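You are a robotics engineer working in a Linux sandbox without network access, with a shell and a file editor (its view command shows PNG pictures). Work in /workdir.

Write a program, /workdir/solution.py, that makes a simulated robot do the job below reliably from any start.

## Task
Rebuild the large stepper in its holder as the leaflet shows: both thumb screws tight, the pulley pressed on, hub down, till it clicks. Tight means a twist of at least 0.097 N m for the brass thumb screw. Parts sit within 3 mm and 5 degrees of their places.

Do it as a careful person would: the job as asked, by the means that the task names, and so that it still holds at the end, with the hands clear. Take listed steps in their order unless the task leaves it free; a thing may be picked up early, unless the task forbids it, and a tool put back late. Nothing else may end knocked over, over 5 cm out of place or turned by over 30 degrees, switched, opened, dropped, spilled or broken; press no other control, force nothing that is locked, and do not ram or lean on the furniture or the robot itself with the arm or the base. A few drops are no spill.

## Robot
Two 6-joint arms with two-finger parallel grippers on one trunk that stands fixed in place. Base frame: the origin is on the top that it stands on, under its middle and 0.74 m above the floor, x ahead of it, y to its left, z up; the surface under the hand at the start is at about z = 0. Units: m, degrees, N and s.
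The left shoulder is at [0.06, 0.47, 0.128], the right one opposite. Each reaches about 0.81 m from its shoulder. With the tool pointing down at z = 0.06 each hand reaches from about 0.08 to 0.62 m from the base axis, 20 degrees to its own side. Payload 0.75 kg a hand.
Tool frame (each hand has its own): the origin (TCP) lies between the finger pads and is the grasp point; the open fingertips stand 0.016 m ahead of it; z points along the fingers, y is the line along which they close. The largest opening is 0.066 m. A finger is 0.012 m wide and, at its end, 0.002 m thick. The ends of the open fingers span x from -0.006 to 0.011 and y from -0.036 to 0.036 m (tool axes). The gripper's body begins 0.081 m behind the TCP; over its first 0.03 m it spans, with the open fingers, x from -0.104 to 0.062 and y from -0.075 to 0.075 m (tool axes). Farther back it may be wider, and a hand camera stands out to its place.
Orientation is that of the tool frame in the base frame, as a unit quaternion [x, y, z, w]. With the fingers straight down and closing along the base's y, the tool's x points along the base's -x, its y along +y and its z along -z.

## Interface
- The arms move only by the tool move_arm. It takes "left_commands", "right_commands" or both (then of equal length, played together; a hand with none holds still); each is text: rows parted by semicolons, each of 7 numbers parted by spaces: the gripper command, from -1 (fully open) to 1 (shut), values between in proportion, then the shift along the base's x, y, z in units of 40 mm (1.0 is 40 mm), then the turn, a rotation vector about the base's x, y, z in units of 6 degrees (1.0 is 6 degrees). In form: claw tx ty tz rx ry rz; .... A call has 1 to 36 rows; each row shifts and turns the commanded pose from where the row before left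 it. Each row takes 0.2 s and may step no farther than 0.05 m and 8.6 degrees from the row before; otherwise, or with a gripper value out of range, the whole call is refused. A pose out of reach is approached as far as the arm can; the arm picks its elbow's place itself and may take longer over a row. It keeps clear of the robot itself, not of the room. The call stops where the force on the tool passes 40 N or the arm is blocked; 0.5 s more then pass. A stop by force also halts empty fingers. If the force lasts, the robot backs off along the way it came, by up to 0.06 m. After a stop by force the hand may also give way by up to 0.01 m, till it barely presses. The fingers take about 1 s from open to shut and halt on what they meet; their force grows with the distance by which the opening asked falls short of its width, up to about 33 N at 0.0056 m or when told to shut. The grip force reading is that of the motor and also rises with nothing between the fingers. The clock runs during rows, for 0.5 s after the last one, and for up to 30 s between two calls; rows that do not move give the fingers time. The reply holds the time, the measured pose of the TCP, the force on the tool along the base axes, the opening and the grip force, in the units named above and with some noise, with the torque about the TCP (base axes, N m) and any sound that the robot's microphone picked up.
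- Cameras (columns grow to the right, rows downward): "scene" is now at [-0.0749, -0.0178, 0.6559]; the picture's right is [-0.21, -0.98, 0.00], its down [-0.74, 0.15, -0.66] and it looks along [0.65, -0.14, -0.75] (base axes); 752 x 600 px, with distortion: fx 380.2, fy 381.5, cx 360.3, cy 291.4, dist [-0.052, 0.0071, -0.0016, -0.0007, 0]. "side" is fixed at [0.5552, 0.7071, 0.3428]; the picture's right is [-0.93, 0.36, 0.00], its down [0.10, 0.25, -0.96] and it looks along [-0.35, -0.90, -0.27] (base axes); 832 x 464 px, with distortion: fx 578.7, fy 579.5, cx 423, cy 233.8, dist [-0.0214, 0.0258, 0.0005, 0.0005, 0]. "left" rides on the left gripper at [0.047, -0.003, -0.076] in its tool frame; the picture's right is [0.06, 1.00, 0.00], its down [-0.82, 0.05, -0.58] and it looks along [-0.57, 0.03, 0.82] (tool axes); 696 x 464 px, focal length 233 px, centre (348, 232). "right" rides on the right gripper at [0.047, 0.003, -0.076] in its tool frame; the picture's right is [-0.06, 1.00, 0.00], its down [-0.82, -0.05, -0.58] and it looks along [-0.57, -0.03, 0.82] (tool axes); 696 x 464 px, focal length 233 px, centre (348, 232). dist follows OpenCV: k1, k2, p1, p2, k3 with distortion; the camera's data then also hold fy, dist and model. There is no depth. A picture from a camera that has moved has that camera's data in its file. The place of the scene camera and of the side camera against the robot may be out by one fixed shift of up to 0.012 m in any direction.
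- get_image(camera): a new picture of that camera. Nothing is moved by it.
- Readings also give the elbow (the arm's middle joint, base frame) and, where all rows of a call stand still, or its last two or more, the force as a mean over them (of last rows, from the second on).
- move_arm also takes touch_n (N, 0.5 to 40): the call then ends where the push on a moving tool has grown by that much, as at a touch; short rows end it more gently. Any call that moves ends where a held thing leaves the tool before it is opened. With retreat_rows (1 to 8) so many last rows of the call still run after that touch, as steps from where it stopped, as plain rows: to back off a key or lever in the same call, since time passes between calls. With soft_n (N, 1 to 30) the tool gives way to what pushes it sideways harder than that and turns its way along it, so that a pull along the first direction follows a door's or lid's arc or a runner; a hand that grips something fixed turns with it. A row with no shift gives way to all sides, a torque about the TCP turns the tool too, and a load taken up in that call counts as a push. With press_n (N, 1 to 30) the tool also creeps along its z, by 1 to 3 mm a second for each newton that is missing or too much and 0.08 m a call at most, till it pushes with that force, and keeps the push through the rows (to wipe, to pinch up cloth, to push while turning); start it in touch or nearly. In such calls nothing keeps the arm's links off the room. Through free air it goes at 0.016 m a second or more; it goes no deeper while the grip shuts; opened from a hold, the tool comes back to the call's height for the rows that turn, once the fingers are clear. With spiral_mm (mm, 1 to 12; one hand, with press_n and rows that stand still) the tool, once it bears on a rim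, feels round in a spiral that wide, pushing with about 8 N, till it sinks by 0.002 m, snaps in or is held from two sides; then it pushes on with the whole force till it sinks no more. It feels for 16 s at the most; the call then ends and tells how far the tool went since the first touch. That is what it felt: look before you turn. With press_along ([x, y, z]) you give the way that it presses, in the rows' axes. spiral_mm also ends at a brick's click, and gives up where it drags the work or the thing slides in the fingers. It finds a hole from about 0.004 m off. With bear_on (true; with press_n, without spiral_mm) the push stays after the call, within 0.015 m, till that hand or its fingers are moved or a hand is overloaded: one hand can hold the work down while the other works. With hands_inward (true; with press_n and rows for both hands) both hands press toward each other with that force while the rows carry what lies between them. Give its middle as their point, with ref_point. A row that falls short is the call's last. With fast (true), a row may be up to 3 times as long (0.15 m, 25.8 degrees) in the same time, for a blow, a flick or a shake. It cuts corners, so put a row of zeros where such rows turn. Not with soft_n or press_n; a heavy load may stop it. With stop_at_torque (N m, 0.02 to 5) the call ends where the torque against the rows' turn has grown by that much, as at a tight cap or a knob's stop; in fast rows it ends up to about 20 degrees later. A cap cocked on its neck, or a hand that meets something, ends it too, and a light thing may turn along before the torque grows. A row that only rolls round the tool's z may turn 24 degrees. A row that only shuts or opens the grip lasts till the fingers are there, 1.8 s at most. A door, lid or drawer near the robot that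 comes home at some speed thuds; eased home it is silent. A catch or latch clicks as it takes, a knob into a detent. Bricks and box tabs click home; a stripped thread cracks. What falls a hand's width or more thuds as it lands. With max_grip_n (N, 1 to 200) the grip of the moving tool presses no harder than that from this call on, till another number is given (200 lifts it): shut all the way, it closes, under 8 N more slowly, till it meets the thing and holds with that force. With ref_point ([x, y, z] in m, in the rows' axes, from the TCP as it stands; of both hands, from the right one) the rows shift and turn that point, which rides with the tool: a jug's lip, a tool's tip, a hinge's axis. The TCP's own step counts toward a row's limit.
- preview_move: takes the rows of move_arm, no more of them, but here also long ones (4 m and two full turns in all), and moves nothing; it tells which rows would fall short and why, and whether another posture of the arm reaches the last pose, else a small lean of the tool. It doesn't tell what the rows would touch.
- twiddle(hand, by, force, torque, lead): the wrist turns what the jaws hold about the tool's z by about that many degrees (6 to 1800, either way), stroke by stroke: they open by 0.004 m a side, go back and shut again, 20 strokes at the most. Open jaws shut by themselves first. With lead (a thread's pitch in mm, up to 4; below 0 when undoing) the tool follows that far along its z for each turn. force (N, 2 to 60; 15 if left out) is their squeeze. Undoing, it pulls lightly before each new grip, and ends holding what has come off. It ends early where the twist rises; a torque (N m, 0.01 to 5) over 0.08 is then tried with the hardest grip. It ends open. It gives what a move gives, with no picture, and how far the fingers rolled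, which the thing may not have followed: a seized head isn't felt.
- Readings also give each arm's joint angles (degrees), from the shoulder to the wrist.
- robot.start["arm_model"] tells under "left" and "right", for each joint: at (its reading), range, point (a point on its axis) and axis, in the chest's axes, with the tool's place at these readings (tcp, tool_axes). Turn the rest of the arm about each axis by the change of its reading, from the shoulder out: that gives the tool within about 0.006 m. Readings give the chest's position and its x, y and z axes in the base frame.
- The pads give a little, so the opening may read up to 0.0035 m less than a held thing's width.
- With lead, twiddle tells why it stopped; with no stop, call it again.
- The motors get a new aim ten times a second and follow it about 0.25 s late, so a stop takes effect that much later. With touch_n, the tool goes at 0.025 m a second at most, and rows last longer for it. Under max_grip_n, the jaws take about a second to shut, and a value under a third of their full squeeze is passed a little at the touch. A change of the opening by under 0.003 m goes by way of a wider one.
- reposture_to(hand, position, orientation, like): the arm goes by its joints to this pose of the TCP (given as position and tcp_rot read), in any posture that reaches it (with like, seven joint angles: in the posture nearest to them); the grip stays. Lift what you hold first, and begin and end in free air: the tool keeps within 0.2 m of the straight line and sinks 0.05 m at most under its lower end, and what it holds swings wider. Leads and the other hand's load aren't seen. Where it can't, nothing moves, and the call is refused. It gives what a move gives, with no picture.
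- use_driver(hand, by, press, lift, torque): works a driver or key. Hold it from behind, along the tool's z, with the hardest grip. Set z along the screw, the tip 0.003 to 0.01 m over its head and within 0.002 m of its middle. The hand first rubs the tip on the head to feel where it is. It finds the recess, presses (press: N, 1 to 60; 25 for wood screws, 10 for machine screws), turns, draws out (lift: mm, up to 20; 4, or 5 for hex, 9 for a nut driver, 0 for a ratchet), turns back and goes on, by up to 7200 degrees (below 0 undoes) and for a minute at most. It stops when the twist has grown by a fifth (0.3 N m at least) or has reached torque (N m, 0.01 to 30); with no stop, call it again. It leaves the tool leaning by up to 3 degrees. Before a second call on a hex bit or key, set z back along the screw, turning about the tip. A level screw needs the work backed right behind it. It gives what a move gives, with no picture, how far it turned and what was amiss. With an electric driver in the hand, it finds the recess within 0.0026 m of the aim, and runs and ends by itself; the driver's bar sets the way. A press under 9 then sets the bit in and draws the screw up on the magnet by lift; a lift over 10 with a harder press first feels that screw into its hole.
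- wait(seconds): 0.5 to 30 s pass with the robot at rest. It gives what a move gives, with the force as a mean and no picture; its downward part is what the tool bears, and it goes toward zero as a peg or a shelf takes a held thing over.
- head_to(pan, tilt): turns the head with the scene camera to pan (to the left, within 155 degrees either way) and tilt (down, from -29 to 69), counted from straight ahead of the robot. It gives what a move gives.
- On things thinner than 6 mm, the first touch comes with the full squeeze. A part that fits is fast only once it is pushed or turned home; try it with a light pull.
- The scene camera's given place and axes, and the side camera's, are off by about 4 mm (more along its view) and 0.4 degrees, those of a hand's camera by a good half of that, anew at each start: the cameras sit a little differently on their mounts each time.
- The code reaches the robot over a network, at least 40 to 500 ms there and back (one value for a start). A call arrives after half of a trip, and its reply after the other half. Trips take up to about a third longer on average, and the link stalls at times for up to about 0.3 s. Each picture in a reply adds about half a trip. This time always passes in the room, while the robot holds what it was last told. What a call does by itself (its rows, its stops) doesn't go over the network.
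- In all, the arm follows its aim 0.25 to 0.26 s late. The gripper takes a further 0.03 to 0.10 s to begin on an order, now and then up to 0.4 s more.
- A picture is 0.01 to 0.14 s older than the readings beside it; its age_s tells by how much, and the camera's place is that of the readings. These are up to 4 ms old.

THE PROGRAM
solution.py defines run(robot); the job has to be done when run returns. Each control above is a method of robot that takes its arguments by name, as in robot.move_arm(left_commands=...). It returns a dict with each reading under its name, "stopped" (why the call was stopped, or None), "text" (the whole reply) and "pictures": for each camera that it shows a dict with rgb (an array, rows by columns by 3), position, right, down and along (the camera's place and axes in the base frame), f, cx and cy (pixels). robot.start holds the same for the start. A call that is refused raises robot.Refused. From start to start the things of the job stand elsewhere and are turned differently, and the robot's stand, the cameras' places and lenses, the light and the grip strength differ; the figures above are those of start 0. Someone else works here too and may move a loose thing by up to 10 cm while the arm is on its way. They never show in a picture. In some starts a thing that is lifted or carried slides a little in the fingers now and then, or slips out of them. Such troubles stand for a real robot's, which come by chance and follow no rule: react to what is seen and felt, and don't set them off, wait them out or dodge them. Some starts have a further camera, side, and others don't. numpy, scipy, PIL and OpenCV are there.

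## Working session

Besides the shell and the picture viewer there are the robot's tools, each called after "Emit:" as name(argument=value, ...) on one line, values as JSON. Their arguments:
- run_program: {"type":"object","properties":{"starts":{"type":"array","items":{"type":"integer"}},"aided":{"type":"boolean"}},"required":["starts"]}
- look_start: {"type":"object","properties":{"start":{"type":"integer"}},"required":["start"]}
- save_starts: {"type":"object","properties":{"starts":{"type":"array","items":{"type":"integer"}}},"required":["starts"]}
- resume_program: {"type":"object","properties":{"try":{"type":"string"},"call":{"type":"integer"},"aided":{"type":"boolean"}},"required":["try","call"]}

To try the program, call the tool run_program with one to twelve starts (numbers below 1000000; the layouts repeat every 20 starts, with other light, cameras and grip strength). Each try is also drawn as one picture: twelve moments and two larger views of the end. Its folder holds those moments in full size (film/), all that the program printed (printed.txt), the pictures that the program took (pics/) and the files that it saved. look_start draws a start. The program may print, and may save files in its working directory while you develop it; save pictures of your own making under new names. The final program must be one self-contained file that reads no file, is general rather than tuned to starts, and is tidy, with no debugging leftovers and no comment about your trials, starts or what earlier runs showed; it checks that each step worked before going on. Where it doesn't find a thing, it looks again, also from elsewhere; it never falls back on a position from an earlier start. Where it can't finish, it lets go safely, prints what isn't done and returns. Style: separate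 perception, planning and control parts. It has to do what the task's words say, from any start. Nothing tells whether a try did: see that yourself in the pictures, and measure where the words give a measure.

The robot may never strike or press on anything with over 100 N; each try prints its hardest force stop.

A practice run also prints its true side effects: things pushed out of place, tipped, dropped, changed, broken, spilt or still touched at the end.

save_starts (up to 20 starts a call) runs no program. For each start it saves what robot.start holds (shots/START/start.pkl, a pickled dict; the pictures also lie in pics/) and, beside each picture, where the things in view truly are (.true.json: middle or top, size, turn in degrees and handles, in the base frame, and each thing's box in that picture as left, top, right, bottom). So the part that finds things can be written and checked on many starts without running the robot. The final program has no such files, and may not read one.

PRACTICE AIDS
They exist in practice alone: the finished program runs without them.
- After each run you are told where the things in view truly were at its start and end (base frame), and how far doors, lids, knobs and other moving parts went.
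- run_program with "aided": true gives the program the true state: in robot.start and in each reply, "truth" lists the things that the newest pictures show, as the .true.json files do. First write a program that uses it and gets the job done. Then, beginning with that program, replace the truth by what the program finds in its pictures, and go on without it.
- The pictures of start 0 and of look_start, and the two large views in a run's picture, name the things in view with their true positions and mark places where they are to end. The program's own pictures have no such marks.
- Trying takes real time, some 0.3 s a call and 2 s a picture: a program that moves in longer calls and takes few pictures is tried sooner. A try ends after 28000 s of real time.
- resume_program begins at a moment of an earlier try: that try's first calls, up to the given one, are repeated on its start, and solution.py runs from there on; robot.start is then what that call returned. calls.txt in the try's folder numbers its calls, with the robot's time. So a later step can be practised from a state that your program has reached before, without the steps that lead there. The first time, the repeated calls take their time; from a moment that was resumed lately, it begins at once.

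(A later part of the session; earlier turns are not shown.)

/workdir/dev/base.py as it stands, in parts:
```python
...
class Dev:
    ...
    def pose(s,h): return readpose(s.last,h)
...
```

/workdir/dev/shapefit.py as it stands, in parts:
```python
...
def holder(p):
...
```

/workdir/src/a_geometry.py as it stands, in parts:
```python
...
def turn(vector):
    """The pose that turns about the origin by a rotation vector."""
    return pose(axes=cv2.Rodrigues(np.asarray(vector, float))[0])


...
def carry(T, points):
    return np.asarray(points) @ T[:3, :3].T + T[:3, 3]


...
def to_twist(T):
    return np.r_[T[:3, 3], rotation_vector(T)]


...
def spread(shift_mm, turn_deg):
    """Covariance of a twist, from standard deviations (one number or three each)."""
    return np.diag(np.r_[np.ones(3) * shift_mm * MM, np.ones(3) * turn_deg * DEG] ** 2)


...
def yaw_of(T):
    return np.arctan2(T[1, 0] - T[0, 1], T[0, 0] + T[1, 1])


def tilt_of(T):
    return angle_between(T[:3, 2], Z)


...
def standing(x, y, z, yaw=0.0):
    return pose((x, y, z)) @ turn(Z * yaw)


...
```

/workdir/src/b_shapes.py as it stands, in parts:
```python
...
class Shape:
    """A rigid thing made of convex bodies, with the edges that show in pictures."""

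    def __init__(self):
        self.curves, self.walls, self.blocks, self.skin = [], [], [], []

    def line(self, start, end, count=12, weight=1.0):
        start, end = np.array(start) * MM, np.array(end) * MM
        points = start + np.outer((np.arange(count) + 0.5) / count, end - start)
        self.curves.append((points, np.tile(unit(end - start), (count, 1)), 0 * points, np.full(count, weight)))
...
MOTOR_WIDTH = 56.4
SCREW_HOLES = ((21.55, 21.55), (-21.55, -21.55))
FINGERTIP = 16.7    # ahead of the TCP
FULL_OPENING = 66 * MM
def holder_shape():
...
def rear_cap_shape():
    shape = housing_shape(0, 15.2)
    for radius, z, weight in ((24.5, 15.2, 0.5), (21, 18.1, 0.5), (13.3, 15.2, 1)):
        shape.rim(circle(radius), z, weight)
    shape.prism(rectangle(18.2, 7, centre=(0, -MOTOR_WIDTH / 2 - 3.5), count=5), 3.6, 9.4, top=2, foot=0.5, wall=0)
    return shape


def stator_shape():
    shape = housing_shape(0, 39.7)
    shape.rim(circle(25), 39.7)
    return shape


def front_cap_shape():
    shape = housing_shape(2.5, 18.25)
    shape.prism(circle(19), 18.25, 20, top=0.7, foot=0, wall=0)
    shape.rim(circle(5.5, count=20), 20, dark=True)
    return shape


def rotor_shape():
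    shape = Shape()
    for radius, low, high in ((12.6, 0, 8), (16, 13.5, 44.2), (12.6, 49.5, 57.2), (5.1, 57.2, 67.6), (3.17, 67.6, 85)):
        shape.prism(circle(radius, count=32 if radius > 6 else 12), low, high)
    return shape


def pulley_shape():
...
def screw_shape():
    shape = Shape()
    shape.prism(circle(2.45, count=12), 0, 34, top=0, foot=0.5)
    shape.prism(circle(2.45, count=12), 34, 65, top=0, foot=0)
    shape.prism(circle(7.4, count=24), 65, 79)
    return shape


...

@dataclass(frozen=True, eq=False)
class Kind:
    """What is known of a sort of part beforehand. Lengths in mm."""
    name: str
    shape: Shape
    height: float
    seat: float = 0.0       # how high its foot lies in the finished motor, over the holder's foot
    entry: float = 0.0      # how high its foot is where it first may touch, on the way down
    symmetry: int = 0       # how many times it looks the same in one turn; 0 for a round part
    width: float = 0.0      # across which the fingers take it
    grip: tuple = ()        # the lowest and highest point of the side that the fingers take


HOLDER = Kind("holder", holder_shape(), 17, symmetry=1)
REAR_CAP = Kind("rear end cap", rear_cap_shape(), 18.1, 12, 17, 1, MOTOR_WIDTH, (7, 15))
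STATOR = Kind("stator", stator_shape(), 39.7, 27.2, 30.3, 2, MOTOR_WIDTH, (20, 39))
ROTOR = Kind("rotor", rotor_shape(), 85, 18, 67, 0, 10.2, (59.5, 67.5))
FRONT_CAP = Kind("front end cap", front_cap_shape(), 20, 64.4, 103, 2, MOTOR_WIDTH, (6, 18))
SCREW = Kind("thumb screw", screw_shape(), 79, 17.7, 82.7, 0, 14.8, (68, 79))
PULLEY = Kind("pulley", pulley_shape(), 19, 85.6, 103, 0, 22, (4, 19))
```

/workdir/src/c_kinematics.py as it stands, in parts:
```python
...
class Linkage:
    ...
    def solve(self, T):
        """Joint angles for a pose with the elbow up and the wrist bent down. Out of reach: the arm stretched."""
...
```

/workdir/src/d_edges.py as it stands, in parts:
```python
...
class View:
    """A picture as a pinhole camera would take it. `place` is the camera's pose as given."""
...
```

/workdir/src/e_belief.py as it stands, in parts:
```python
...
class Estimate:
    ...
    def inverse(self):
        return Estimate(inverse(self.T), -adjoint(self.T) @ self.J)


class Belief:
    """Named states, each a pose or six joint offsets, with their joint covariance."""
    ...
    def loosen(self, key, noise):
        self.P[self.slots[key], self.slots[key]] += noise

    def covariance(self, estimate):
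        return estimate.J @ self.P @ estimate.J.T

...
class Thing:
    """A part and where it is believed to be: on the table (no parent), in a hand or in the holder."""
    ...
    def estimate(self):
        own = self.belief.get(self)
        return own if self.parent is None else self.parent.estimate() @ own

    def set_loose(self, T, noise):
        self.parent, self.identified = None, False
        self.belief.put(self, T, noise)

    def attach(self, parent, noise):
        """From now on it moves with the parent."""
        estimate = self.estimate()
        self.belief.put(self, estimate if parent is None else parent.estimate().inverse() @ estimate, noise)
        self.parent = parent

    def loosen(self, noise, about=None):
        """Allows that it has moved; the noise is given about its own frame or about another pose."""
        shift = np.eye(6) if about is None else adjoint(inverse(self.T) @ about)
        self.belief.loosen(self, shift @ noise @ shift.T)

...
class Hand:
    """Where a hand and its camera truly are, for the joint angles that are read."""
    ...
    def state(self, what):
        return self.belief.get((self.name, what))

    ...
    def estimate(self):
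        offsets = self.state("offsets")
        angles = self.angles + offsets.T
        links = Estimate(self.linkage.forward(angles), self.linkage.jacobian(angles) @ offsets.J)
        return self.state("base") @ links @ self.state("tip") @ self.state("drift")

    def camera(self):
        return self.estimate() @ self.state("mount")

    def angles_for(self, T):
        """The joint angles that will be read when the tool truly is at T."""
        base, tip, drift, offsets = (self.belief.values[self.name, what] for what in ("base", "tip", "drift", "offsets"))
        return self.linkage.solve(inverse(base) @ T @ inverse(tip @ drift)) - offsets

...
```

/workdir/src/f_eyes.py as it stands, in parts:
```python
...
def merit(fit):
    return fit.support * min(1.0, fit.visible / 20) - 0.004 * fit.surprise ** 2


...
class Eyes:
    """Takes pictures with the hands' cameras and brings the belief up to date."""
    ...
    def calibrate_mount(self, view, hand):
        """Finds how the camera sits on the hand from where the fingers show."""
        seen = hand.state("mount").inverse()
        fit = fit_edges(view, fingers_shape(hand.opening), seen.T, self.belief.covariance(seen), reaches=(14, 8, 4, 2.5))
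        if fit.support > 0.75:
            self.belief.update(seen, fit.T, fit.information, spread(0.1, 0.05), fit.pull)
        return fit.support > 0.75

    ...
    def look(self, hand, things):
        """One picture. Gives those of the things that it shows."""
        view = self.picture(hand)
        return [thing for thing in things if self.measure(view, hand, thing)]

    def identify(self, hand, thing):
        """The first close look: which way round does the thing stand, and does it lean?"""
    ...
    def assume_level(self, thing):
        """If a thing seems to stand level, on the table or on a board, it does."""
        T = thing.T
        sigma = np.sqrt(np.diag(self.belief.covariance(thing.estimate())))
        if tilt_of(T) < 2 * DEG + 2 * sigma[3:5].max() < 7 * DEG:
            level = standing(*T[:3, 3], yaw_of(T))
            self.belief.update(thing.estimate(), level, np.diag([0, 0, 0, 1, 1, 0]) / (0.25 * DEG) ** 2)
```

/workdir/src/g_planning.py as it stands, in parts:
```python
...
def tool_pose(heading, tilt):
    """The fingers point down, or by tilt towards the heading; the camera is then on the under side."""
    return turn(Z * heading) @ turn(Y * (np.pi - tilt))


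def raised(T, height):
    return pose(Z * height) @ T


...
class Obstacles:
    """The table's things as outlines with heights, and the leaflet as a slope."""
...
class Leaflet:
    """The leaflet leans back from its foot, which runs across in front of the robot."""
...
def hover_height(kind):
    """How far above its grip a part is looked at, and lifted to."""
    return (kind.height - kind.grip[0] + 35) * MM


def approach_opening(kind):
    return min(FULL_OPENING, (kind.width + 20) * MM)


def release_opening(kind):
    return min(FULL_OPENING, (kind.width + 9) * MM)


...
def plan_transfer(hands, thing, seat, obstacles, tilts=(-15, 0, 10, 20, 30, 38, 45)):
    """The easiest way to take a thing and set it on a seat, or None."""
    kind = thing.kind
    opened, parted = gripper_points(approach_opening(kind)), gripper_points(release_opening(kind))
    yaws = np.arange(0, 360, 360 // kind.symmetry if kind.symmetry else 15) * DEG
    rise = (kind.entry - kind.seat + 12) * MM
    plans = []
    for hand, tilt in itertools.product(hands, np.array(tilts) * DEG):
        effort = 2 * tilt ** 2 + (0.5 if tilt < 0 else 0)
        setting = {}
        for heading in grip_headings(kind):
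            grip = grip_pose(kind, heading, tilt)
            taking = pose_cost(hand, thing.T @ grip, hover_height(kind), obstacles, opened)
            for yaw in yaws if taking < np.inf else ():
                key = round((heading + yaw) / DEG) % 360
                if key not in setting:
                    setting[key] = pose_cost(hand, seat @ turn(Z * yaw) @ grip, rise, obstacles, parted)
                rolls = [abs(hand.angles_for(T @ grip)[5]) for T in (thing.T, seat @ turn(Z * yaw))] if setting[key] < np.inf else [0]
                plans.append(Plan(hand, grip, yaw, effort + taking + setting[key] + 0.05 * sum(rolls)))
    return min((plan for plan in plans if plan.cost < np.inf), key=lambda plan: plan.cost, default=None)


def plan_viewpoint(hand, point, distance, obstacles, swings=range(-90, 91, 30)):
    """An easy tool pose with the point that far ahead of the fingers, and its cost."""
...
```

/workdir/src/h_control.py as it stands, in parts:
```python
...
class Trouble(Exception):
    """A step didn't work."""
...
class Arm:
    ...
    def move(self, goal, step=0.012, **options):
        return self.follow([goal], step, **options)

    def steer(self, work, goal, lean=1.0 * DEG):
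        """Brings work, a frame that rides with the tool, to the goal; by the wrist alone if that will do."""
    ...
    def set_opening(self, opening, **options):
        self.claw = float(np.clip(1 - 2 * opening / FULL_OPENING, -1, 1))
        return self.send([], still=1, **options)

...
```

```bash
cd /workdir; python3 - <<'E'
s=open('/workdir/src/b_shapes.py').read()
a=s.index('@dataclass(frozen=True, eq=False)')
s=s[:a]+'''@dataclass(frozen=True, eq=False)
class Kind:
    """What is known of a sort of part beforehand. Lengths in mm."""
    name: str
    shape: Shape
    height: float
    symmetry: int           # how many times it looks the same in one turn; 0 for a round part
    seat: float = 0.0       # how high its foot lies in the finished motor, over the holder's foot
    gates: tuple = ()       # the heights over its seat at which it has to enter something
    width: float = 0.0      # across which the fingers take it
    grip: tuple = ()        # the lowest and highest point of the side that the fingers take


HOLDER = Kind("holder", holder_shape(), 17, 1)
REAR_CAP = Kind("rear end cap", rear_cap_shape(), 18.1, 1, 12, (5,), MOTOR_WIDTH, (7, 15))
STATOR = Kind("stator", stator_shape(), 39.7, 2, 27.2, (3.1,), MOTOR_WIDTH, (22, 39))
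ROTOR = Kind("rotor", rotor_shape(), 85, 0, 18, (49, 35.5, 9.2), 10.2, (59.5, 67.5))
FRONT_CAP = Kind("front end cap", front_cap_shape(), 20, 2, 64.4, (38, 11, 2.5), MOTOR_WIDTH, (7, 18))
SCREW = Kind("thumb screw", screw_shape(), 79, 0, 17.7, (65, 49.3, 9.5), 14.8, (68, 79))
PULLEY = Kind("pulley", pulley_shape(), 19, 0, 85.6, (17.4,), 22, (4, 19))
'''
open('/workdir/src/b_shapes.py','w').write(s)
s=open('/workdir/src/g_planning.py').read()
s=s.replace("rise = (kind.entry - kind.seat + 12) * MM","rise = (kind.gates[0] + 12) * MM")
open('/workdir/src/g_planning.py','w').write(s)
E
cat > src/j_job.py <<'E'


# =============================================================================
# The job
# =============================================================================
class Job:
    def __init__(self, robot):
        self.robot, self.belief = robot, Belief()
        self.hands = [Hand(self.belief, name, robot.start) for name in ("left", "right")]
        self.arms = {hand: Arm(robot, hand) for hand in self.hands}
        self.things = [Thing(self.belief, kind)
                       for kind in (HOLDER, REAR_CAP, STATOR, ROTOR, FRONT_CAP, SCREW, SCREW, PULLEY)]
        self.holder, self.rear, self.stator, self.rotor, self.front, *self.screws, self.pulley = self.things
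        self.eyes = Eyes(robot, self.belief, self.things)
        self.survey = Survey(robot, self.belief, self.things)
        self.parked, self.calibrated = set(), set()

    # ---- getting about ----
    def obstacles(self, but=None):
        return Obstacles([thing for thing in self.things if thing.found and thing is not but
                          and thing.parent not in self.hands], self.survey.leaflet)

    def travel(self, hand, goal):
        load = [carry(inverse(hand.T) @ thing.T, np.vstack(thing.kind.shape.skin))
                for thing in self.things if thing.parent is hand]
        self.parked.discard(hand)
        self.arms[hand].travel(goal, load)

    def park(self, hand):
        if hand not in self.parked:
            side = np.sign(hand.linkage.shoulder[1])
            self.travel(hand, pose((0.33, 0.30 * side, 0.25)) @ tool_pose(-side * 30 * DEG, 0))
            self.parked.add(hand)

    def call_on(self, hand):
        """Clears the other hand away and, the first time, learns this arm's errors from the holder."""
        for other in self.hands:
            if other is not hand:
                self.park(other)
        if hand not in self.calibrated:
            for swings, distance in ((-60, -45, -30), 0.15), ((30, 45, 60), 0.12), ((-15, 0, 15), 0.09):
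                self.travel(hand, plan_viewpoint(hand, self.motor_top(), distance, self.obstacles(), swings)[0])
                if not self.eyes.look(hand, self.built()):
                    raise Trouble("the holder isn't where it was seen")
            self.holder.identified = True
            self.calibrated.add(hand)
        return self.arms[hand]

    def built(self):
        return [self.holder] + [thing for thing in self.things if thing.parent is self.holder]

    def motor_top(self):
        return carry(self.holder.T, Z * MM * max(thing.kind.seat + thing.kind.height for thing in self.built()) / 2)

    # ---- taking a part ----
    def seat(self, thing):
        """Where a part belongs, by the part that guides it."""
        guide = {REAR_CAP: self.holder, STATOR: self.rear, ROTOR: self.stator, FRONT_CAP: self.stator,
                 SCREW: self.front, PULLEY: self.rotor}[thing.kind]
        across = SCREW_HOLES[self.screws.index(thing)] if thing.kind is SCREW else (0, 0)
        return guide.T @ pose(np.r_[across, thing.kind.seat - guide.kind.seat] * MM)

    def plan(self, thing):
        plan = plan_transfer(self.hands, thing, self.seat(thing), self.obstacles(but=thing))
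        if plan is None:
            raise Trouble(f"no hand can take the {thing.kind.name} to its place")
        return plan

    def inspect(self, hand, thing):
        for swings in (-30, 0, 30), (60, 90), (-60, -90):
            middle = carry(thing.T, Z * thing.kind.height * 0.7 * MM)
            view, cost = plan_viewpoint(hand, middle, 0.075, self.obstacles(), swings)
            if cost < np.inf:
                self.travel(hand, view)
                if self.eyes.identify(hand, thing) and thing.identified:
                    return self.eyes.assume_level(thing)
        raise Trouble(f"the {thing.kind.name} isn't where it was seen")

    def align(self, hand, work, goal, watched, across, along=1.5, tries=4):
        """Looks and corrects till the frame work() is at goal(), to within so many mm. Gives what is left."""
        for attempt in range(tries + 1):
            if watched[0] not in self.eyes.look(hand, watched):
                raise Trouble(f"the {watched[0].kind.name} isn't where it should be")
            error = to_twist(inverse(goal()) @ work())
            miss = np.linalg.norm(error[:2]) + abs(error[5]) * 15 * MM
            if attempt == tries or (miss < across * MM and abs(error[2]) < along * MM
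                                    and np.linalg.norm(error[3:5]) < 1.5 * DEG):
                return error
            self.arms[hand].steer(inverse(hand.T) @ work(), goal())

    def pick(self, hand, thing, grip):
        arm, kind = self.arms[hand], thing.kind
        touch = pose(Z * kind.grip[0] * MM)
        work = lambda: hand.T @ inverse(grip) @ touch
        over = (kind.height - kind.grip[0] + 6) * MM
        arm.claw = 1 - 2 * approach_opening(kind) / FULL_OPENING
        self.travel(hand, raised(thing.T @ grip, over + 0.012))
        self.align(hand, work, lambda: raised(thing.T @ touch, over + 0.012), [thing], 2.5, 8)
        arm.move(thing.T @ grip, 0.008)
        self.align(hand, work, lambda: thing.T @ touch, [thing], 1.2, 1.0, 3)
        arm.set_opening(0)
        if abs(hand.opening / MM - kind.width + 1) > 4:
            raise Trouble(f"the fingers missed the {kind.name}")
        thing.attach(hand, 0.0)
        thing.loosen(spread(1.5, 2.0), hand.T @ pose(Z * FINGERTIP * MM))
        lift = 45 * MM if kind is SCREW else 30 * MM
        arm.move(raised(hand.T, lift), 0.008)
        self.check_hold(hand, thing)

    def check_hold(self, hand, thing):
        thing.loosen(spread((1.5, 0.3, 1.5), (1, 3, 1)), hand.T @ pose(Z * FINGERTIP * MM))
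        if hand.opening / MM < thing.kind.width - 5 or not self.eyes.look(hand, [thing]):
            raise Trouble(f"the {thing.kind.name} has left the fingers")

    # ---- setting it in ----
    def set_in(self, hand, thing, yaw):
        arm, kind = self.arms[hand], thing.kind
        seat = lambda height=0.0: self.seat(thing) @ pose(Z * height * MM) @ turn(Z * yaw)
        tool_for = lambda T: T @ inverse(thing.T) @ hand.T
        height = lambda: (inverse(seat()) @ thing.T)[2, 3] / MM
        watched = [thing] + self.built()
        self.travel(hand, tool_for(seat(kind.gates[0] + 12)))
        self.check_hold(hand, thing)
        self.eyes.look(hand, watched)
        for gate in kind.gates:
            for attempt in range(4):
                arm.move(tool_for(seat(gate + 2.5)), 0.006, touch_n=12)
                self.align(hand, lambda: thing.T, lambda: seat(gate + 2.5), watched, 0.5)
                arm.move(pose(seat()[:3, 2] * (gate - 7 - height()) * MM) @ hand.T, 0.003, free=False)
                thing.loosen(spread(0.5, 1.0), hand.T @ pose(Z * FINGERTIP * MM))
                self.eyes.look(hand, watched)
                if height() < max(gate - 3, 1.0):
                    break
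            else:
                raise Trouble(f"the {kind.name} doesn't go in")
        arm.move(pose(seat()[:3, 2] * (-5 - height()) * MM) @ hand.T, 0.003, free=False)
        self.eyes.look(hand, watched)

    def let_go(self, hand, thing):
        arm = self.arms[hand]
        arm.move(hand.T, free=False)
        arm.set_opening(release_opening(thing.kind))
        thing.attach(self.holder, spread(0.7, 1.0))
        self.eyes.look(hand, self.built())
        arm.move(raised(hand.T, hover_height(thing.kind) - 15 * MM), 0.008)
        self.eyes.look(hand, self.built())

    def install(self, thing):
        if not thing.identified:
            hand = self.plan(thing).hand
            self.call_on(hand)
            self.inspect(hand, thing)
        plan = self.plan(thing)
        self.call_on(plan.hand)
        self.pick(plan.hand, thing, plan.grip)
        self.set_in(plan.hand, thing, plan.yaw)
        self.let_go(plan.hand, thing)

    def run(self):
        for hand in self.hands:
            self.eyes.calibrate_mount(View(self.robot.start["pictures"][hand.name]), hand)
            self.park(hand)
        self.survey.update()
        for thing in self.things[1:]:
            self.install(thing)


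def run(robot):
    try:
        Job(robot).run()
    except Trouble as trouble:
        print("Not done:", trouble)
E
cat > dev/hooks.py <<'E'

# ---------------- dev hooks (never in the final file) ----------------
import pickle, time, traceback, functools
np.set_printoptions(precision=2, suppress=True, linewidth=220)
U6 = np.r_[[MM]*3, [DEG]*3]
class Rec:
    def __init__(s, robot):
        s._r = robot; s.start = robot.start; s.Refused = robot.Refused; s.log = []; s.truth = {}; s.t = 0; s.dbg = []
        s._note('start', {}, robot.start)
    def _note(s, name, kw, r):
        n = len(s.log); e = dict(r); e['pictures'] = {}
        for c, p in r['pictures'].items():
            e['pictures'][c] = {k: v for k, v in p.items() if k != 'rgb'}
            if SAVE: cv2.imwrite('im%03d_%s.png' % (n, c), np.asarray(p['rgb'])[..., ::-1])
        e['call'] = name; e['kw'] = kw; s.log.append(e); s.t = r.get('t', s.t)
        if r.get('truth'):
            s.truth = {}
            for t in r['truth']: s.truth.setdefault(t['name'], []).append(t)
        if r.get('stopped'): say('STOP', r['stopped'][:150])
        extra = [l for l in r.get('text', '').split('\n') if l and not l.startswith(('t:', 'left', 'right', 'chest', 'head', 'truth', 'stopped'))]
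        if extra and name != 'get_image' and name != 'start': say('TEXT', extra)
    def __getattr__(s, name):
        def f(**kw):
            r = getattr(s._r, name)(**kw); s._note(name, kw, r); return r
        return f
REC = None; SAVE = True; JOB = None
def say(*a): print('[%3d %5.0f]' % ((len(REC.log) - 1, REC.t) if REC else (0, 0)), *a, flush=True)
def hook(cls, name, before=None, after=None):
    f = getattr(cls, name)
    @functools.wraps(f)
    def g(*a, **k):
        if before: before(*a, **k)
        r = f(*a, **k)
        if after: after(r, *a, **k)
        return r
    setattr(cls, name, g)
def _acc(eyes, hand, thing, fit):
    seen = hand.camera().inverse() @ thing.estimate()
    rel = ''
    try:
        if thing.parent is not None and thing.kind is not HOLDER:
            e = to_twist(inverse(JOB.seat(thing)) @ hand.camera().T @ fit.T @ turn(-Z * np.round(yaw_of(inverse(JOB.seat(thing)) @ thing.T) / np.pi) * np.pi if thing.kind.symmetry else -Z * yaw_of(inverse(JOB.seat(thing)) @ thing.T))) / U6
            rel = ' seat%s' % np.round(e, 1)
    except Exception: pass
    say('   %s %-13s sup %.2f vis %3.0f sur %.1f %s d%s%s' % (hand.name[0], thing.kind.name, fit.support, fit.visible, fit.surprise, 'ok ' if merit(fit) >= Eyes.CONVINCING else 'BAD', np.round(to_twist(inverse(seen.T) @ fit.T) / U6, 1), rel))
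    REC.dbg.append(dict(n=len(REC.log) - 1, cam=hand.name, kind=thing.kind.name, T=fit.T, prior=seen.T, cov=eyes.belief.covariance(seen), sup=fit.support, tool=inverse(hand.camera().T) @ hand.T, opening=hand.opening,
                        others=[(o.kind.name, inverse(hand.camera().T) @ o.T) for o in eyes.things if o.found and o is not thing]))
hook(Eyes, 'accept', before=_acc)
def _sent(r, arm, *a, **k):
    say(' move %s pos %s lag %s F %s open %.1f' % (arm.hand.name[0], np.round(arm.hand.T[:3, 3] * 1e3, 1), (arm.linkage.solve(arm.aim) - arm.hand.angles) / DEG, r.get(arm.hand.name + '_contact_force'), arm.hand.opening * 1e3))
hook(Arm, 'send', after=_sent)
hook(Arm, 'twiddle', after=lambda r, arm, **k: say(' twiddle', k, np.round(arm.hand.T[:3, 3] * 1e3, 1), r[arm.hand.name + '_wrist_torque'], r['stopped']))
hook(Arm, 'steer', before=lambda arm, work, goal, **k: say(' steer', to_twist(inverse(arm.hand.T @ work) @ goal) / U6))
def _plan(p, job, thing, *a, **k):
    say('PLAN', thing.kind.name, p.hand.name, 'tilt %.0f cost %.2f yaw %.0f' % (180 - tilt_of(p.grip) / DEG, p.cost, p.yaw / DEG), np.round(p.hand.angles_for(thing.T @ p.grip) / DEG))
hook(Job, 'plan', after=_plan)
for _n in [n for n in vars(Job) if n in ('install', 'inspect', 'pick', 'set_in', 'let_go', 'tighten', 'press_home', 'stand_up', 'put_down')]:
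    hook(Job, _n, before=lambda *a, _n=_n, **k: say('==', _n, [x.kind.name for x in a if isinstance(x, Thing)]))
def _init(r, job, *a):
    global JOB; JOB = job
hook(Job, '__init__', after=_init)
_run = run
def run(robot):
    global REC
    REC = Rec(robot); t0 = time.time()
    try: _run(REC)
    except Exception: traceback.print_exc(); print(traceback.format_exc())
    finally:
        if SAVE: pickle.dump((REC.log, REC.dbg), open('log.pkl', 'wb'))
        for h in JOB.hands: say(h.name, 'offsets', JOB.belief.values[h.name, 'offsets'] / DEG, 'slack', JOB.arms[h].slack.state.T.ravel() / DEG)
        print('END calls %d robot %.0f s real %.0f s cpu %.0f s' % (len(REC.log), REC.t, time.time() - t0, time.process_time()))
E
cat > dev/truth_survey.py <<'E'

class Survey:
    NAMES = {'motor holder': HOLDER, 'rear end cap': REAR_CAP, 'wound stator': STATOR, 'toothed rotor': ROTOR, 'front end cap': FRONT_CAP, 'brass thumb screw': SCREW, 'blue belt pulley': PULLEY}
    def __init__(s, robot, belief, things): s.robot, s.belief, s.things = robot, belief, things
    def update(s):
        s.robot.get_image(camera='scene'); tr = s.robot.truth
        for name, kind in s.NAMES.items():
            for t, thing in zip(tr[name], [x for x in s.things if x.kind is kind]):
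                if thing.parent is not None: continue
                T = standing(*t['centre'], t['yaw'] * DEG) @ pose((0, 3.5 * MM * (kind is REAR_CAP), -kind.height / 2 * MM))
                if kind is HOLDER: T[2, 3] = 0; thing.set_loose(T, spread((4, 4, .05), (.05, .05, 2)))
                else: thing.set_loose(T, spread(4, (1, 1, 1) if kind is SCREW else (3, 3, 1) if not kind.symmetry else (6, 6, 4)))
        s.leaflet = Leaflet(np.array(tr['large stepper leaflet'][0]['centre'][:2]) - [.096, 0], np.array([1., 0]))
E
cat > build.py <<'E'
import sys,glob
mode=sys.argv[1] if len(sys.argv)>1 else 'dev'
parts=[open(f).read() for f in sorted(glob.glob('/workdir/src/*.py'))]
if 'truth' in mode: parts.append(open('/workdir/dev/truth_survey.py').read())
if mode!='final': parts.append(open('/workdir/dev/hooks.py').read())
for f in sys.argv[2:]: parts.append(open(f).read())
open('/workdir/solution.py','w').write(''.join(parts)); compile(''.join(parts),'s','exec'); print('built',mode,sum(p.count('\n') for p in parts),'lines')
E
python3 build.py truth
cat > dev/plantest.py <<'E'
import pickle,json,glob,time
exec(open('/workdir/solution.py').read())
class R:
    Refused=Exception
    def get_image(s,**k): pass
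for n in range(20):
    r=R(); r.start=pickle.load(open(f'/workdir/shots/{n}/start.pkl','rb')); r.truth={}
    for f in glob.glob(f'/workdir/shots/{n}/pics/*.true.json'):
        for t in json.load(open(f))['things']:
            if not any(x['centre']==t['centre'] for x in r.truth.get(t['name'],[])): r.truth.setdefault(t['name'],[]).append(t)
    job=Job(r); job.survey.update(); out=[]; t0=time.time()
    for th in job.things[1:]:
        p=plan_transfer(job.hands,th,job.seat(th),job.obstacles(but=th))
        out.append('%s %s'%(th.kind.name[:4],'NONE     ' if p is None else '%s %3.0f %.1f'%(p.hand.name[0],np.arcsin(-p.grip[2,0])/DEG,p.cost)))
        th.set_loose(job.seat(th),spread(1,1)); th.identified=True
    d=[[np.linalg.norm((job.seat(s)[:3,3]-h.linkage.shoulder)[:2]) for h in job.hands] for s in job.screws]
    print('%2d'%n,' | '.join(out),np.min(d,1),'%.1fs'%(time.time()-t0))
E
python3 dev/plantest.py
```

```text
built truth 1404 lines
 0 rear l   0 1.3 | stat l  10 0.1 | roto r  30 0.6 | fron l  10 0.5 | thum r  20 0.7 | thum r  38 1.7 | pull l  10 0.3 [0.57 0.56] 2.5s
 1 rear l  10 1.8 | stat l   0 0.1 | roto l  20 0.4 | fron r  20 0.8 | thum r  30 1.4 | thum r  20 1.0 | pull l   0 0.5 [0.45 0.51] 2.6s
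 2 rear l   0 1.4 | stat l   0 0.1 | roto r  10 0.1 | fron r  10 0.5 | thum r  10 0.4 | thum r  20 1.0 | pull r  10 0.3 [0.48 0.48] 5.6s
 3 rear l   0 1.3 | stat l   0 0.0 | roto l   0 0.0 | fron NONE      | thum r  30 1.4 | thum r  38 1.9 | pull l  20 0.6 [0.55 0.49] 4.1s
 4 rear l   0 1.2 | stat l   0 0.1 | roto l   0 0.1 | fron l  20 0.7 | thum r  30 1.4 | thum r  38 1.9 | pull l   0 0.3 [0.56 0.49] 5.2s
 5 rear r   0 1.3 | stat l  38 1.1 | roto r  10 0.1 | fron r  10 0.5 | thum r  10 0.9 | thum r  10 0.9 | pull r  10 0.3 [0.53 0.54] 6.4s
 6 rear l -15 2.7 | stat l  30 0.7 | roto r  10 0.1 | fron r  20 0.8 | thum r  20 1.1 | thum r  10 0.4 | pull r  10 0.4 [0.59 0.53] 5.3s
 7 rear l  10 1.3 | stat l  10 0.1 | roto l  10 0.2 | fron l  20 0.7 | thum r  38 2.4 | thum r  30 1.5 | pull r  30 1.2 [0.54 0.6 ] 3.5s
 8 rear l   0 1.2 | stat l   0 0.1 | roto r  20 0.5 | fron r  30 1.2 | thum r  30 1.4 | thum r  38 1.9 | pull r  20 0.6 [0.57 0.51] 3.2s
 9 rear l   0 1.2 | stat l   0 0.1 | roto r  20 0.3 | fron r  20 4.6 | thum r  30 1.4 | thum r  20 0.7 | pull l   0 0.3 [0.5  0.54] 4.7s
10 rear l -15 1.9 | stat l   0 0.1 | roto r  10 0.1 | fron l  10 0.5 | thum r  20 1.0 | thum r  10 0.4 | pull r  10 0.3 [0.48 0.5 ] 6.0s
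11 rear r  10 1.4 | stat r   0 0.1 | roto l  10 0.2 | fron r  10 0.5 | thum r  10 0.9 | thum r  20 1.1 | pull r  10 0.4 [0.54 0.54] 2.5s
12 rear l   0 1.2 | stat l   0 0.1 | roto l  20 0.3 | fron r  20 1.3 | thum r  30 1.4 | thum r  38 1.9 | pull l  20 0.5 [0.55 0.49] 1.9s
13 rear l   0 1.2 | stat l   0 0.1 | roto l   0 0.0 | fron r  20 0.9 | thum r  10 0.5 | thum r  30 1.4 | pull l   0 0.3 [0.49 0.47] 2.8s
14 rear l   0 1.2 | stat l   0 0.1 | roto r  20 0.3 | fron l   0 0.4 | thum r  20 1.0 | thum r  30 1.4 | pull r  20 0.6 [0.54 0.48] 2.0s
15 rear l   0 1.2 | stat l   0 0.1 | roto r  10 0.1 | fron l   0 0.5 | thum r  20 1.0 | thum r  10 0.4 | pull l  20 0.6 [0.45 0.48] 3.2s
16 rear l   0 1.3 | stat l   0 0.1 | roto r  30 0.6 | fron l  10 0.5 | thum r  30 1.4 | thum r  38 1.9 | pull l  20 1.6 [0.57 0.51] 1.6s
17 rear l   0 1.7 | stat l  10 0.1 | roto l  20 0.3 | fron l  20 0.7 | thum r  30 1.6 | thum r  38 2.4 | pull r  30 1.3 [0.6  0.54] 1.6s
18 rear l  20 1.5 | stat l   0 0.1 | roto l   0 0.0 | fron l  10 0.5 | thum r  10 0.4 | thum r  30 1.4 | pull r  10 0.5 [0.53 0.51] 4.7s
19 rear l   0 1.3 | stat l   0 0.0 | roto r  20 0.2 | fron r  20 0.8 | thum r  30 1.4 | thum r  10 0.5 | pull r  20 0.5 [0.49 0.5 ] 3.9s
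```

Emit:
run_program(starts=[14,1,8], aided=true)

```text
start 14: the program ran to its end; ended at 320 s after 300 calls; force stops 0; side effects: none; picture: runs/006_start14/film.png
truly, at the start (base frame, m): motor holder middle [0.34, 0.045, 0.009], turned -94.0 degrees; rear end cap middle [0.225, 0.244, 0.018], turned -113.0 degrees; wound stator middle [0.376, 0.176, 0.029], turned -173.0 degrees; toothed rotor middle [0.369, -0.063, 0.052], turned -51.0 degrees; front end cap middle [0.141, 0.011, 0.01], turned -3.0 degrees; brass thumb screw middle [0.366, -0.18, 0.049], turned -85.0 degrees; brass thumb screw middle [0.306, -0.185, 0.049], turned -85.0 degrees; blue belt pulley middle [0.271, -0.219, 0.018], turned 132.0 degrees; large stepper parts board middle [0.318, 0.24, 0.005], turned -95.0 degrees; large stepper leaflet middle [0.577, 0.057, 0.133], turned -88.0 degrees; large stepper parts board middle [0.297, -0.134, 0.022], turned -85.0 degrees
truly, at the end (base frame, m): motor holder middle [0.34, 0.045, 0.009], turned -94.0 degrees; rear end cap middle [0.336, 0.045, 0.021], turned -94.0 degrees; wound stator middle [0.34, 0.045, 0.048], turned 86.0 degrees; toothed rotor middle [0.34, 0.045, 0.064], turned -48.0 degrees; front end cap middle [0.34, 0.045, 0.076], turned 103.0 degrees; brass thumb screw middle [0.314, 0.061, 0.107], turned 12.0 degrees; brass thumb screw middle [0.306, -0.185, 0.049], turned -85.0 degrees; blue belt pulley middle [0.271, -0.219, 0.018], turned 132.0 degrees; large stepper parts board middle [0.318, 0.24, 0.005], turned -95.0 degrees; large stepper parts board middle [0.297, -0.134, 0.022], turned -85.0 degrees; large stepper leaflet middle [0.577, 0.057, 0.133], turned -88.0 degrees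; orange t-shirt middle [0.303, 0.592, 0.048], its own corners (two of the hem, then the upper outer ends) [[0.397, 0.601, 0.008], [0.293, 0.573, 0.006], [0.384, 0.721, 0.016], [0.372, 0.533, 0.005]], the middle of its top edge [0.193, 0.625, 0.009], 12% lying open; white laundry basket middle [0.405, 0.615, 0.043], turned -90.0 degrees; green t-shirt middle [0.511, 0.621, 0.05], its own corners (two of the hem, then the upper outer ends) [[0.413, 0.664, 0.006], [0.445, 0.645, 0.005], [0.414, 0.581, 0.034], [0.415, 0.596, 0.008]], the middle of its top edge [0.57, 0.6, 0.082], 13% lying open
. 0.] seat[ 0.2 -0.5  1.3  0.1  0.2  0.2]
[296   316]    r stator        sup 0.00 vis   0 sur 0.0 BAD d[0. 0. 0. 0. 0. 0.] seat[-0.9  0.2  2.4  0.2  2.4  0. ]
[296   316]    r rotor         sup 0.72 vis  34 sur 0.6 ok  d[-0.1  0.1  0.  -0.1  0.1 -0. ] seat[-1.2 -0.4 -1.2 -0.1  2.7 -0. ]
[296   316]    r front end cap sup 0.82 vis  81 sur 1.1 ok  d[ 0.2  0.1 -0.1  0.6 -0.2  4.2] seat[ 1.1  0.1 -2.4  0.8  1.5 16.7]
[296   316]  steer [0.56 0.62 1.76 0.63 0.35 4.05]
[297   317]  move r pos [314.9  55.4 159. ] lag [ 0.03  0.76 -1.2  -0.47  0.61  0.17] F [-7.2, -8.2, -1.2] open 13.3
[298   317]    r thumb screw   sup 0.80 vis  74 sur 0.5 ok  d[ 0.  -0.   0.1 -0.  -0.   0. ] seat[-0.3  0.9 56.  -0.3 -0.2  0. ]
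[298   317]    r holder        sup 0.94 vis  10 sur 0.1 BAD d[ 0.  -0.1 -0.  -0.  -0.  -0. ]
[298   317]    r rear end cap  sup 0.00 vis   0 sur 0.0 BAD d[0. 0. 0. 0. 0. 0.] seat[ 0.2 -0.5  1.3  0.1  0.2  0.2]
[298   317]    r stator        sup 0.00 vis   0 sur 0.0 BAD d[0. 0. 0. 0. 0. 0.] seat[-0.9  0.2  2.4  0.2  2.4  0. ]
[298   317]    r rotor         sup 0.82 vis  34 sur 0.4 ok  d[-0.3  0.  -0.1  0.1  0.1 -0. ] seat[-1.1 -0.2 -1.2 -0.1  2.6 -0. ]
[298   317]    r front end cap sup 0.84 vis  77 sur 0.5 ok  d[ 0.1 -0.  -0.2 -0.2  0.1 -0. ] seat[ 1.2  0.1 -2.5  0.6  1.6 16.7]
[299   320]  move r pos [315.7  56.1 152.5] lag [ 0.16  0.64  0.64 -0.73 -0.25 -0.33] F [1.0, 1.6, 7.1] open 13.3
[300   320]    r thumb screw   sup 0.80 vis  68 sur 0.5 ok  d[ 0.1 -0.6  0.  -0.5 -0.   0. ] seat[-0.2 -0.2 49.6 -0.1 -0.2  0. ]
[300   320]    r holder        sup 0.95 vis  10 sur 0.4 BAD d[ 0.1  0.1  0.   0.  -0.  -0.1]
[300   320]    r rear end cap  sup 0.00 vis   0 sur 0.0 BAD d[0. 0. 0. 0. 0. 0.] seat[ 0.2 -0.5  1.3  0.1  0.2  0.2]
[300   320]    r stator        sup 0.00 vis   0 sur 0.0 BAD d[0. 0. 0. 0. 0. 0.] seat[-0.9  0.2  2.4  0.2  2.4  0. ]
[300   320]    r rotor         sup 0.76 vis  34 sur 0.3 ok  d[-0.   0.1 -0.1  0.   0.1 -0. ] seat[-1.2 -0.5 -1.3 -0.1  2.6 -0. ]
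[300   320]    r front end cap sup 0.81 vis  82 sur 0.6 ok  d[-0.1 -0.2  0.  -0.1  0.  -0.1] seat[ 1.1 -0.1 -2.3  0.5  1.6 16.7]
Not done: the thumb screw doesn't go in
[300   320] left offsets [-0.18  0.07 -0.09  1.54  1.37 -1.7 ] slack [-0.57 -0.34  1.58  1.17 -1.05 -0.51  0.24  0.83  0.36  0.06  0.06  0.16]
[300   320] right offsets [ 0.21 -0.04  0.05 -0.8   0.33  1.8 ] slack [ 0.23 -0.18 -0.67 -0.42  0.5   0.21  0.22  0.77  0.33  0.03  0.04  0.21]
END calls 301 robot 320 s real 748 s cpu 62 s

start 1: the program ran to its end; ended at 270 s after 208 calls; force stops 0; side effects: none; picture: runs/006_start1/film.png
truly, at the start (base frame, m): motor holder middle [0.312, 0.061, 0.009], turned 86.0 degrees; rear end cap middle [0.437, 0.262, 0.018], turned -108.0 degrees; wound stator middle [0.444, 0.177, 0.029], turned 173.0 degrees; toothed rotor middle [0.487, 0.031, 0.043], turned -172.0 degrees; front end cap middle [0.255, -0.222, 0.019], turned -155.0 degrees; brass thumb screw middle [0.4, -0.211, 0.049], turned -97.0 degrees; brass thumb screw middle [0.34, -0.204, 0.049], turned -97.0 degrees; blue belt pulley middle [0.418, 0.088, 0.009], turned -172.0 degrees; large stepper parts board middle [0.341, -0.152, 0.022], turned -97.0 degrees; large stepper parts board middle [0.37, 0.246, 0.005], turned -99.0 degrees; large stepper leaflet middle [0.63, 0.05, 0.133], turned -90.0 degrees
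truly, at the end (base frame, m): motor holder middle [0.312, 0.061, 0.009], turned 86.0 degrees; rear end cap middle [0.316, 0.061, 0.021], turned 86.0 degrees; wound stator middle [0.312, 0.062, 0.048], turned 83.0 degrees; toothed rotor middle [0.312, 0.062, 0.064], turned 173.0 degrees; front end cap middle [0.164, -0.238, 0.01], turned -87.0 degrees; brass thumb screw middle [0.4, -0.211, 0.049], turned -97.0 degrees; brass thumb screw middle [0.34, -0.204, 0.049], turned -97.0 degrees; blue belt pulley middle [0.418, 0.088, 0.009], turned -172.0 degrees; large stepper parts board middle [0.341, -0.152, 0.022], turned -97.0 degrees; large stepper parts board middle [0.37, 0.246, 0.005], turned -99.0 degrees; orange t-shirt middle [0.353, 0.592, 0.048], its own corners (two of the hem, then the upper outer ends) [[0.447, 0.601, 0.008], [0.343, 0.573, 0.006], [0.434, 0.721, 0.016], [0.422, 0.533, 0.005]], the middle of its top edge [0.243, 0.625, 0.009], 12% lying open; white laundry basket middle [0.455, 0.615, 0.043], turned -90.0 degrees; large stepper leaflet middle [0.63, 0.05, 0.133], turned -90.0 degrees; green t-shirt middle [0.561, 0.621, 0.05], its own corners (two of the hem, then the upper outer ends) [[0.463, 0.664, 0.006], [0.495, 0.645, 0.005], [0.464, 0.581, 0.034], [0.465, 0.596, 0.008]], the middle of its top edge [0.62, 0.6, 0.082], 13% lying open
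d[ 0.  -0.  -0.   0.1 -0.1  0. ] seat[-307.6  122.3    5.6   14.2   -7.3   13.5]
[203   264]    r holder        sup 0.00 vis   0 sur 0.0 BAD d[0. 0. 0. 0. 0. 0.]
[203   264]    r rear end cap  sup 0.00 vis   0 sur 0.0 BAD d[0. 0. 0. 0. 0. 0.] seat[-1.1  0.   2.1  1.   1.2  0.1]
[203   264]    r stator        sup 0.00 vis   0 sur 0.0 BAD d[0. 0. 0. 0. 0. 0.] seat[ 0.6  0.3  0.3 -1.5 -0.9 -3.7]
[203   264]    r rotor         sup 0.00 vis   0 sur 0.0 BAD d[0. 0. 0. 0. 0. 0.] seat[-1.8  0.6  2.8  0.2  0.2 -0. ]
[203   264] == let_go ['front end cap']
[204   265]  move r pos [ 156.5 -221.6  102.2] lag [ 0.44  2.81  0.28 -0.55 -1.87 -0.16] F [-2.2, -5.3, -2.6] open 56.0
[205   267]  move r pos [ 156.8 -221.   102.1] lag [ 0.5   2.77  0.35 -0.62 -1.78 -0.16] F [1.8, 2.3, 0.3] open 66.1
[206   267]    r holder        sup 0.00 vis   0 sur 0.0 BAD d[0. 0. 0. 0. 0. 0.]
[206   267]    r rear end cap  sup 0.00 vis   0 sur 0.0 BAD d[0. 0. 0. 0. 0. 0.] seat[-1.1  0.   2.1  1.   1.2  0.1]
[206   267]    r stator        sup 0.00 vis   0 sur 0.0 BAD d[0. 0. 0. 0. 0. 0.] seat[ 0.6  0.3  0.3 -1.5 -0.9 -3.7]
[206   267]    r rotor         sup 0.00 vis   0 sur 0.0 BAD d[0. 0. 0. 0. 0. 0.] seat[-1.8  0.6  2.8  0.2  0.2 -0. ]
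[206   267]    r front end cap sup 0.28 vis 165 sur 3.3 BAD d[-0.4 -1.9 -1.   1.3 -0.   0.8] seat[-305.7  124.1    5.    12.8   -7.8   14.1]
[207   270]  move r pos [ 143.6 -253.4  122.2] lag [ 0.84  1.6   1.78 -1.01 -2.92  0.09] F [1.9, 5.1, -0.7] open 66.1
[208   270]    r holder        sup 0.00 vis   0 sur 0.0 BAD d[0. 0. 0. 0. 0. 0.]
[208   270]    r rear end cap  sup 0.00 vis   0 sur 0.0 BAD d[0. 0. 0. 0. 0. 0.] seat[-1.1  0.   2.1  1.   1.2  0.1]
[208   270]    r stator        sup 0.00 vis   0 sur 0.0 BAD d[0. 0. 0. 0. 0. 0.] seat[ 0.6  0.3  0.3 -1.5 -0.9 -3.7]
[208   270]    r rotor         sup 0.00 vis   0 sur 0.0 BAD d[0. 0. 0. 0. 0. 0.] seat[-1.8  0.6  2.8  0.2  0.2 -0. ]
[208   270]    r front end cap sup 0.26 vis 123 sur 2.5 BAD d[ 1.1 -0.2 -0.8 -0.3  0.4 -2.4] seat[-306.8  122.1    4.5   14.6   -7.6   11. ]
[208   270] == install ['thumb screw']
Not done: no hand can take the thumb screw to its place
[208   270] left offsets [0.14 0.22 0.21 2.35 3.43 2.64] slack [-0.42 -0.12  0.68  1.16 -0.9  -0.44  0.27  0.76  0.15  0.1   0.01  0.18]
[208   270] right offsets [-0.05  0.2  -0.27  0.66  0.38  0.13] slack [   0.6   108.99 -215.01   -2.3   107.     -1.85    0.23    0.34    0.46    0.07    0.33    0.54]
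END calls 209 robot 270 s real 563 s cpu 42 s

start 8: the program ran to its end; ended at 290 s after 243 calls; force stops 1, the hardest at 40 N; side effects: none; picture: runs/006_start8/film.png
truly, at the start (base frame, m): motor holder middle [0.392, 0.042, 0.009], turned -86.0 degrees; rear end cap middle [0.228, 0.01, 0.009], turned -179.0 degrees; wound stator middle [0.422, 0.256, 0.029], turned -114.0 degrees; toothed rotor middle [0.324, -0.257, 0.043], turned 86.0 degrees; front end cap middle [0.473, -0.285, 0.01], turned 56.0 degrees; brass thumb screw middle [0.42, -0.182, 0.049], turned -90.0 degrees; brass thumb screw middle [0.36, -0.182, 0.049], turned -90.0 degrees; blue belt pulley middle [0.449, -0.099, 0.018], turned -133.0 degrees; large stepper parts board middle [0.355, -0.13, 0.022], turned -90.0 degrees; large stepper parts board middle [0.34, 0.225, 0.005], turned -82.0 degrees; large stepper leaflet middle [0.619, 0.091, 0.133], turned -94.0 degrees
truly, at the end (base frame, m): motor holder middle [0.392, 0.042, 0.009], turned -86.0 degrees; rear end cap middle [0.389, 0.03, 0.038], turned -85.0 degrees; wound stator middle [0.394, 0.012, 0.057], turned -89.0 degrees; toothed rotor middle [0.394, 0.001, 0.068], turned 147.0 degrees; front end cap middle [0.394, -0.009, 0.078], turned 88.0 degrees; brass thumb screw middle [0.42, -0.182, 0.049], turned -90.0 degrees; brass thumb screw middle [0.36, -0.182, 0.049], turned -90.0 degrees; blue belt pulley middle [0.449, -0.099, 0.018], turned -133.0 degrees; large stepper parts board middle [0.355, -0.13, 0.022], turned -90.0 degrees; large stepper leaflet middle [0.619, 0.091, 0.133], turned -94.0 degrees; large stepper parts board middle [0.34, 0.225, 0.005], turned -82.0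 degrees; orange t-shirt middle [0.353, 0.592, 0.048], its own corners (two of the hem, then the upper outer ends) [[0.447, 0.601, 0.008], [0.343, 0.573, 0.006], [0.434, 0.721, 0.016], [0.422, 0.533, 0.005]], the middle of its top edge [0.243, 0.625, 0.009], 12% lying open; white laundry basket middle [0.455, 0.615, 0.043], turned -90.0 degrees
0.2]
[239   284]    r stator        sup 0.35 vis  90 sur 1.7 BAD d[ 1.6 -0.2 -0.6 -0.1  0.1  0.1] seat[ 0.2 -1.1  3.3 -5.7 -7.8  2.4]
[239   284]    r rotor         sup 0.00 vis   0 sur 0.0 BAD d[0. 0. 0. 0. 0. 0.] seat[-23.3   4.    0.8   3.1  13.3   0. ]
[239   284]  steer [ -8.24  10.59 -25.53   4.62   9.72   0.6 ]
[240   287] STOP stopped in row 2 (right hand): the force on the tool passed its limit at 40 N (the readings are from after the stop); the commanded pose is now the me
[240   287] TEXT ['stops so far: 1, the hardest at 40 N']
[240   287]  move r pos [395.1  44.3  97. ] lag [0. 0. 0. 0. 0. 0.] F [-16.8, -22.7, -5.0] open 56.1
[241   287]    r front end cap sup 0.83 vis 170 sur 1.1 ok  d[ 1.1 -0.1  0.3 -0.4 -4.1 -0.1] seat[ 0.9  2.5  2.8  1.7 10.1 -0.6]
[241   287]    r holder        sup 0.78 vis  36 sur 2.1 ok  d[-6.8  5.2  2.2  0.7 -1.   0.7]
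[241   287]    r rear end cap  sup 0.52 vis  28 sur 2.0 BAD d[ 0.5 -0.1  0.   0.1  0.9 -0.2] seat[ 3.7  0.2  1.   2.7  0.5 -0.4]
[241   287]    r stator        sup 0.71 vis  27 sur 1.4 ok  d[ 3.9 -1.6 -2.2 -2.1  1.6  1. ] seat[ 2.8 -2.6  2.2 -7.9 -6.3  3.1]
[241   287]    r rotor         sup 0.90 vis  20 sur 2.0 ok  d[-0.8  3.3  0.6 -5.9 -4.5  0.1] seat[-24.1   4.4   2.3   6.8  19.1   0.3]
[241   287]  steer [ 3.85 -1.96  2.83  3.18  9.52  2.02]
[242   290] TEXT ['stops so far: 1, the hardest at 40 N']
[242   290]  move r pos [397.9  -3.9  90.3] lag [ 3.2   3.47 -1.49  1.44  1.72 -0.3 ] F [10.1, 1.7, 15.8] open 56.1
[243   290]    r front end cap sup 0.23 vis 177 sur 1.9 BAD d[-0.2  0.2  0.  -0.2 -0.3 -0.1] seat[ 55.3  -6.  -11.8  -0.4  -1.9  -3.7]
[243   290]    r holder        sup 0.52 vis  30 sur 1.3 BAD d[ 0.4 -0.5 -1.   0.1 -0.4 -0.3]
[243   290]    r rear end cap  sup 0.00 vis   0 sur 0.0 BAD d[0. 0. 0. 0. 0. 0.] seat[ 3.3  0.3  1.   2.5 -0.4 -0.2]
[243   290]    r stator        sup 0.28 vis 103 sur 1.8 BAD d[-0.8  0.4  0.7  1.5  1.   0.2] seat[ 1.7 -2.1  2.5 -6.5 -5.7  3.3]
[243   290]    r rotor         sup 0.37 vis  66 sur 1.2 BAD d[-1.3 -1.   0.6 -0.3  0.8 -0.2] seat[-23.5   6.    3.1   7.5  18.7  -0.3]
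Not done: the front end cap isn't where it should be
[243   290] left offsets [-0.08 -0.18 -0.04  0.02  0.15  0.49] slack [-0.26 -0.22  2.2   1.35 -1.24 -0.16  0.26  0.84  0.21  0.03  0.02  0.26]
[243   290] right offsets [ 0.28  0.7  -0.28 -3.47  3.7   0.9 ] slack [  2.87  10.59 -17.34   1.85   9.72   1.54   0.31   0.87   0.32   0.04   0.08   0.24]
END calls 244 robot 290 s real 687 s cpu 55 s
```

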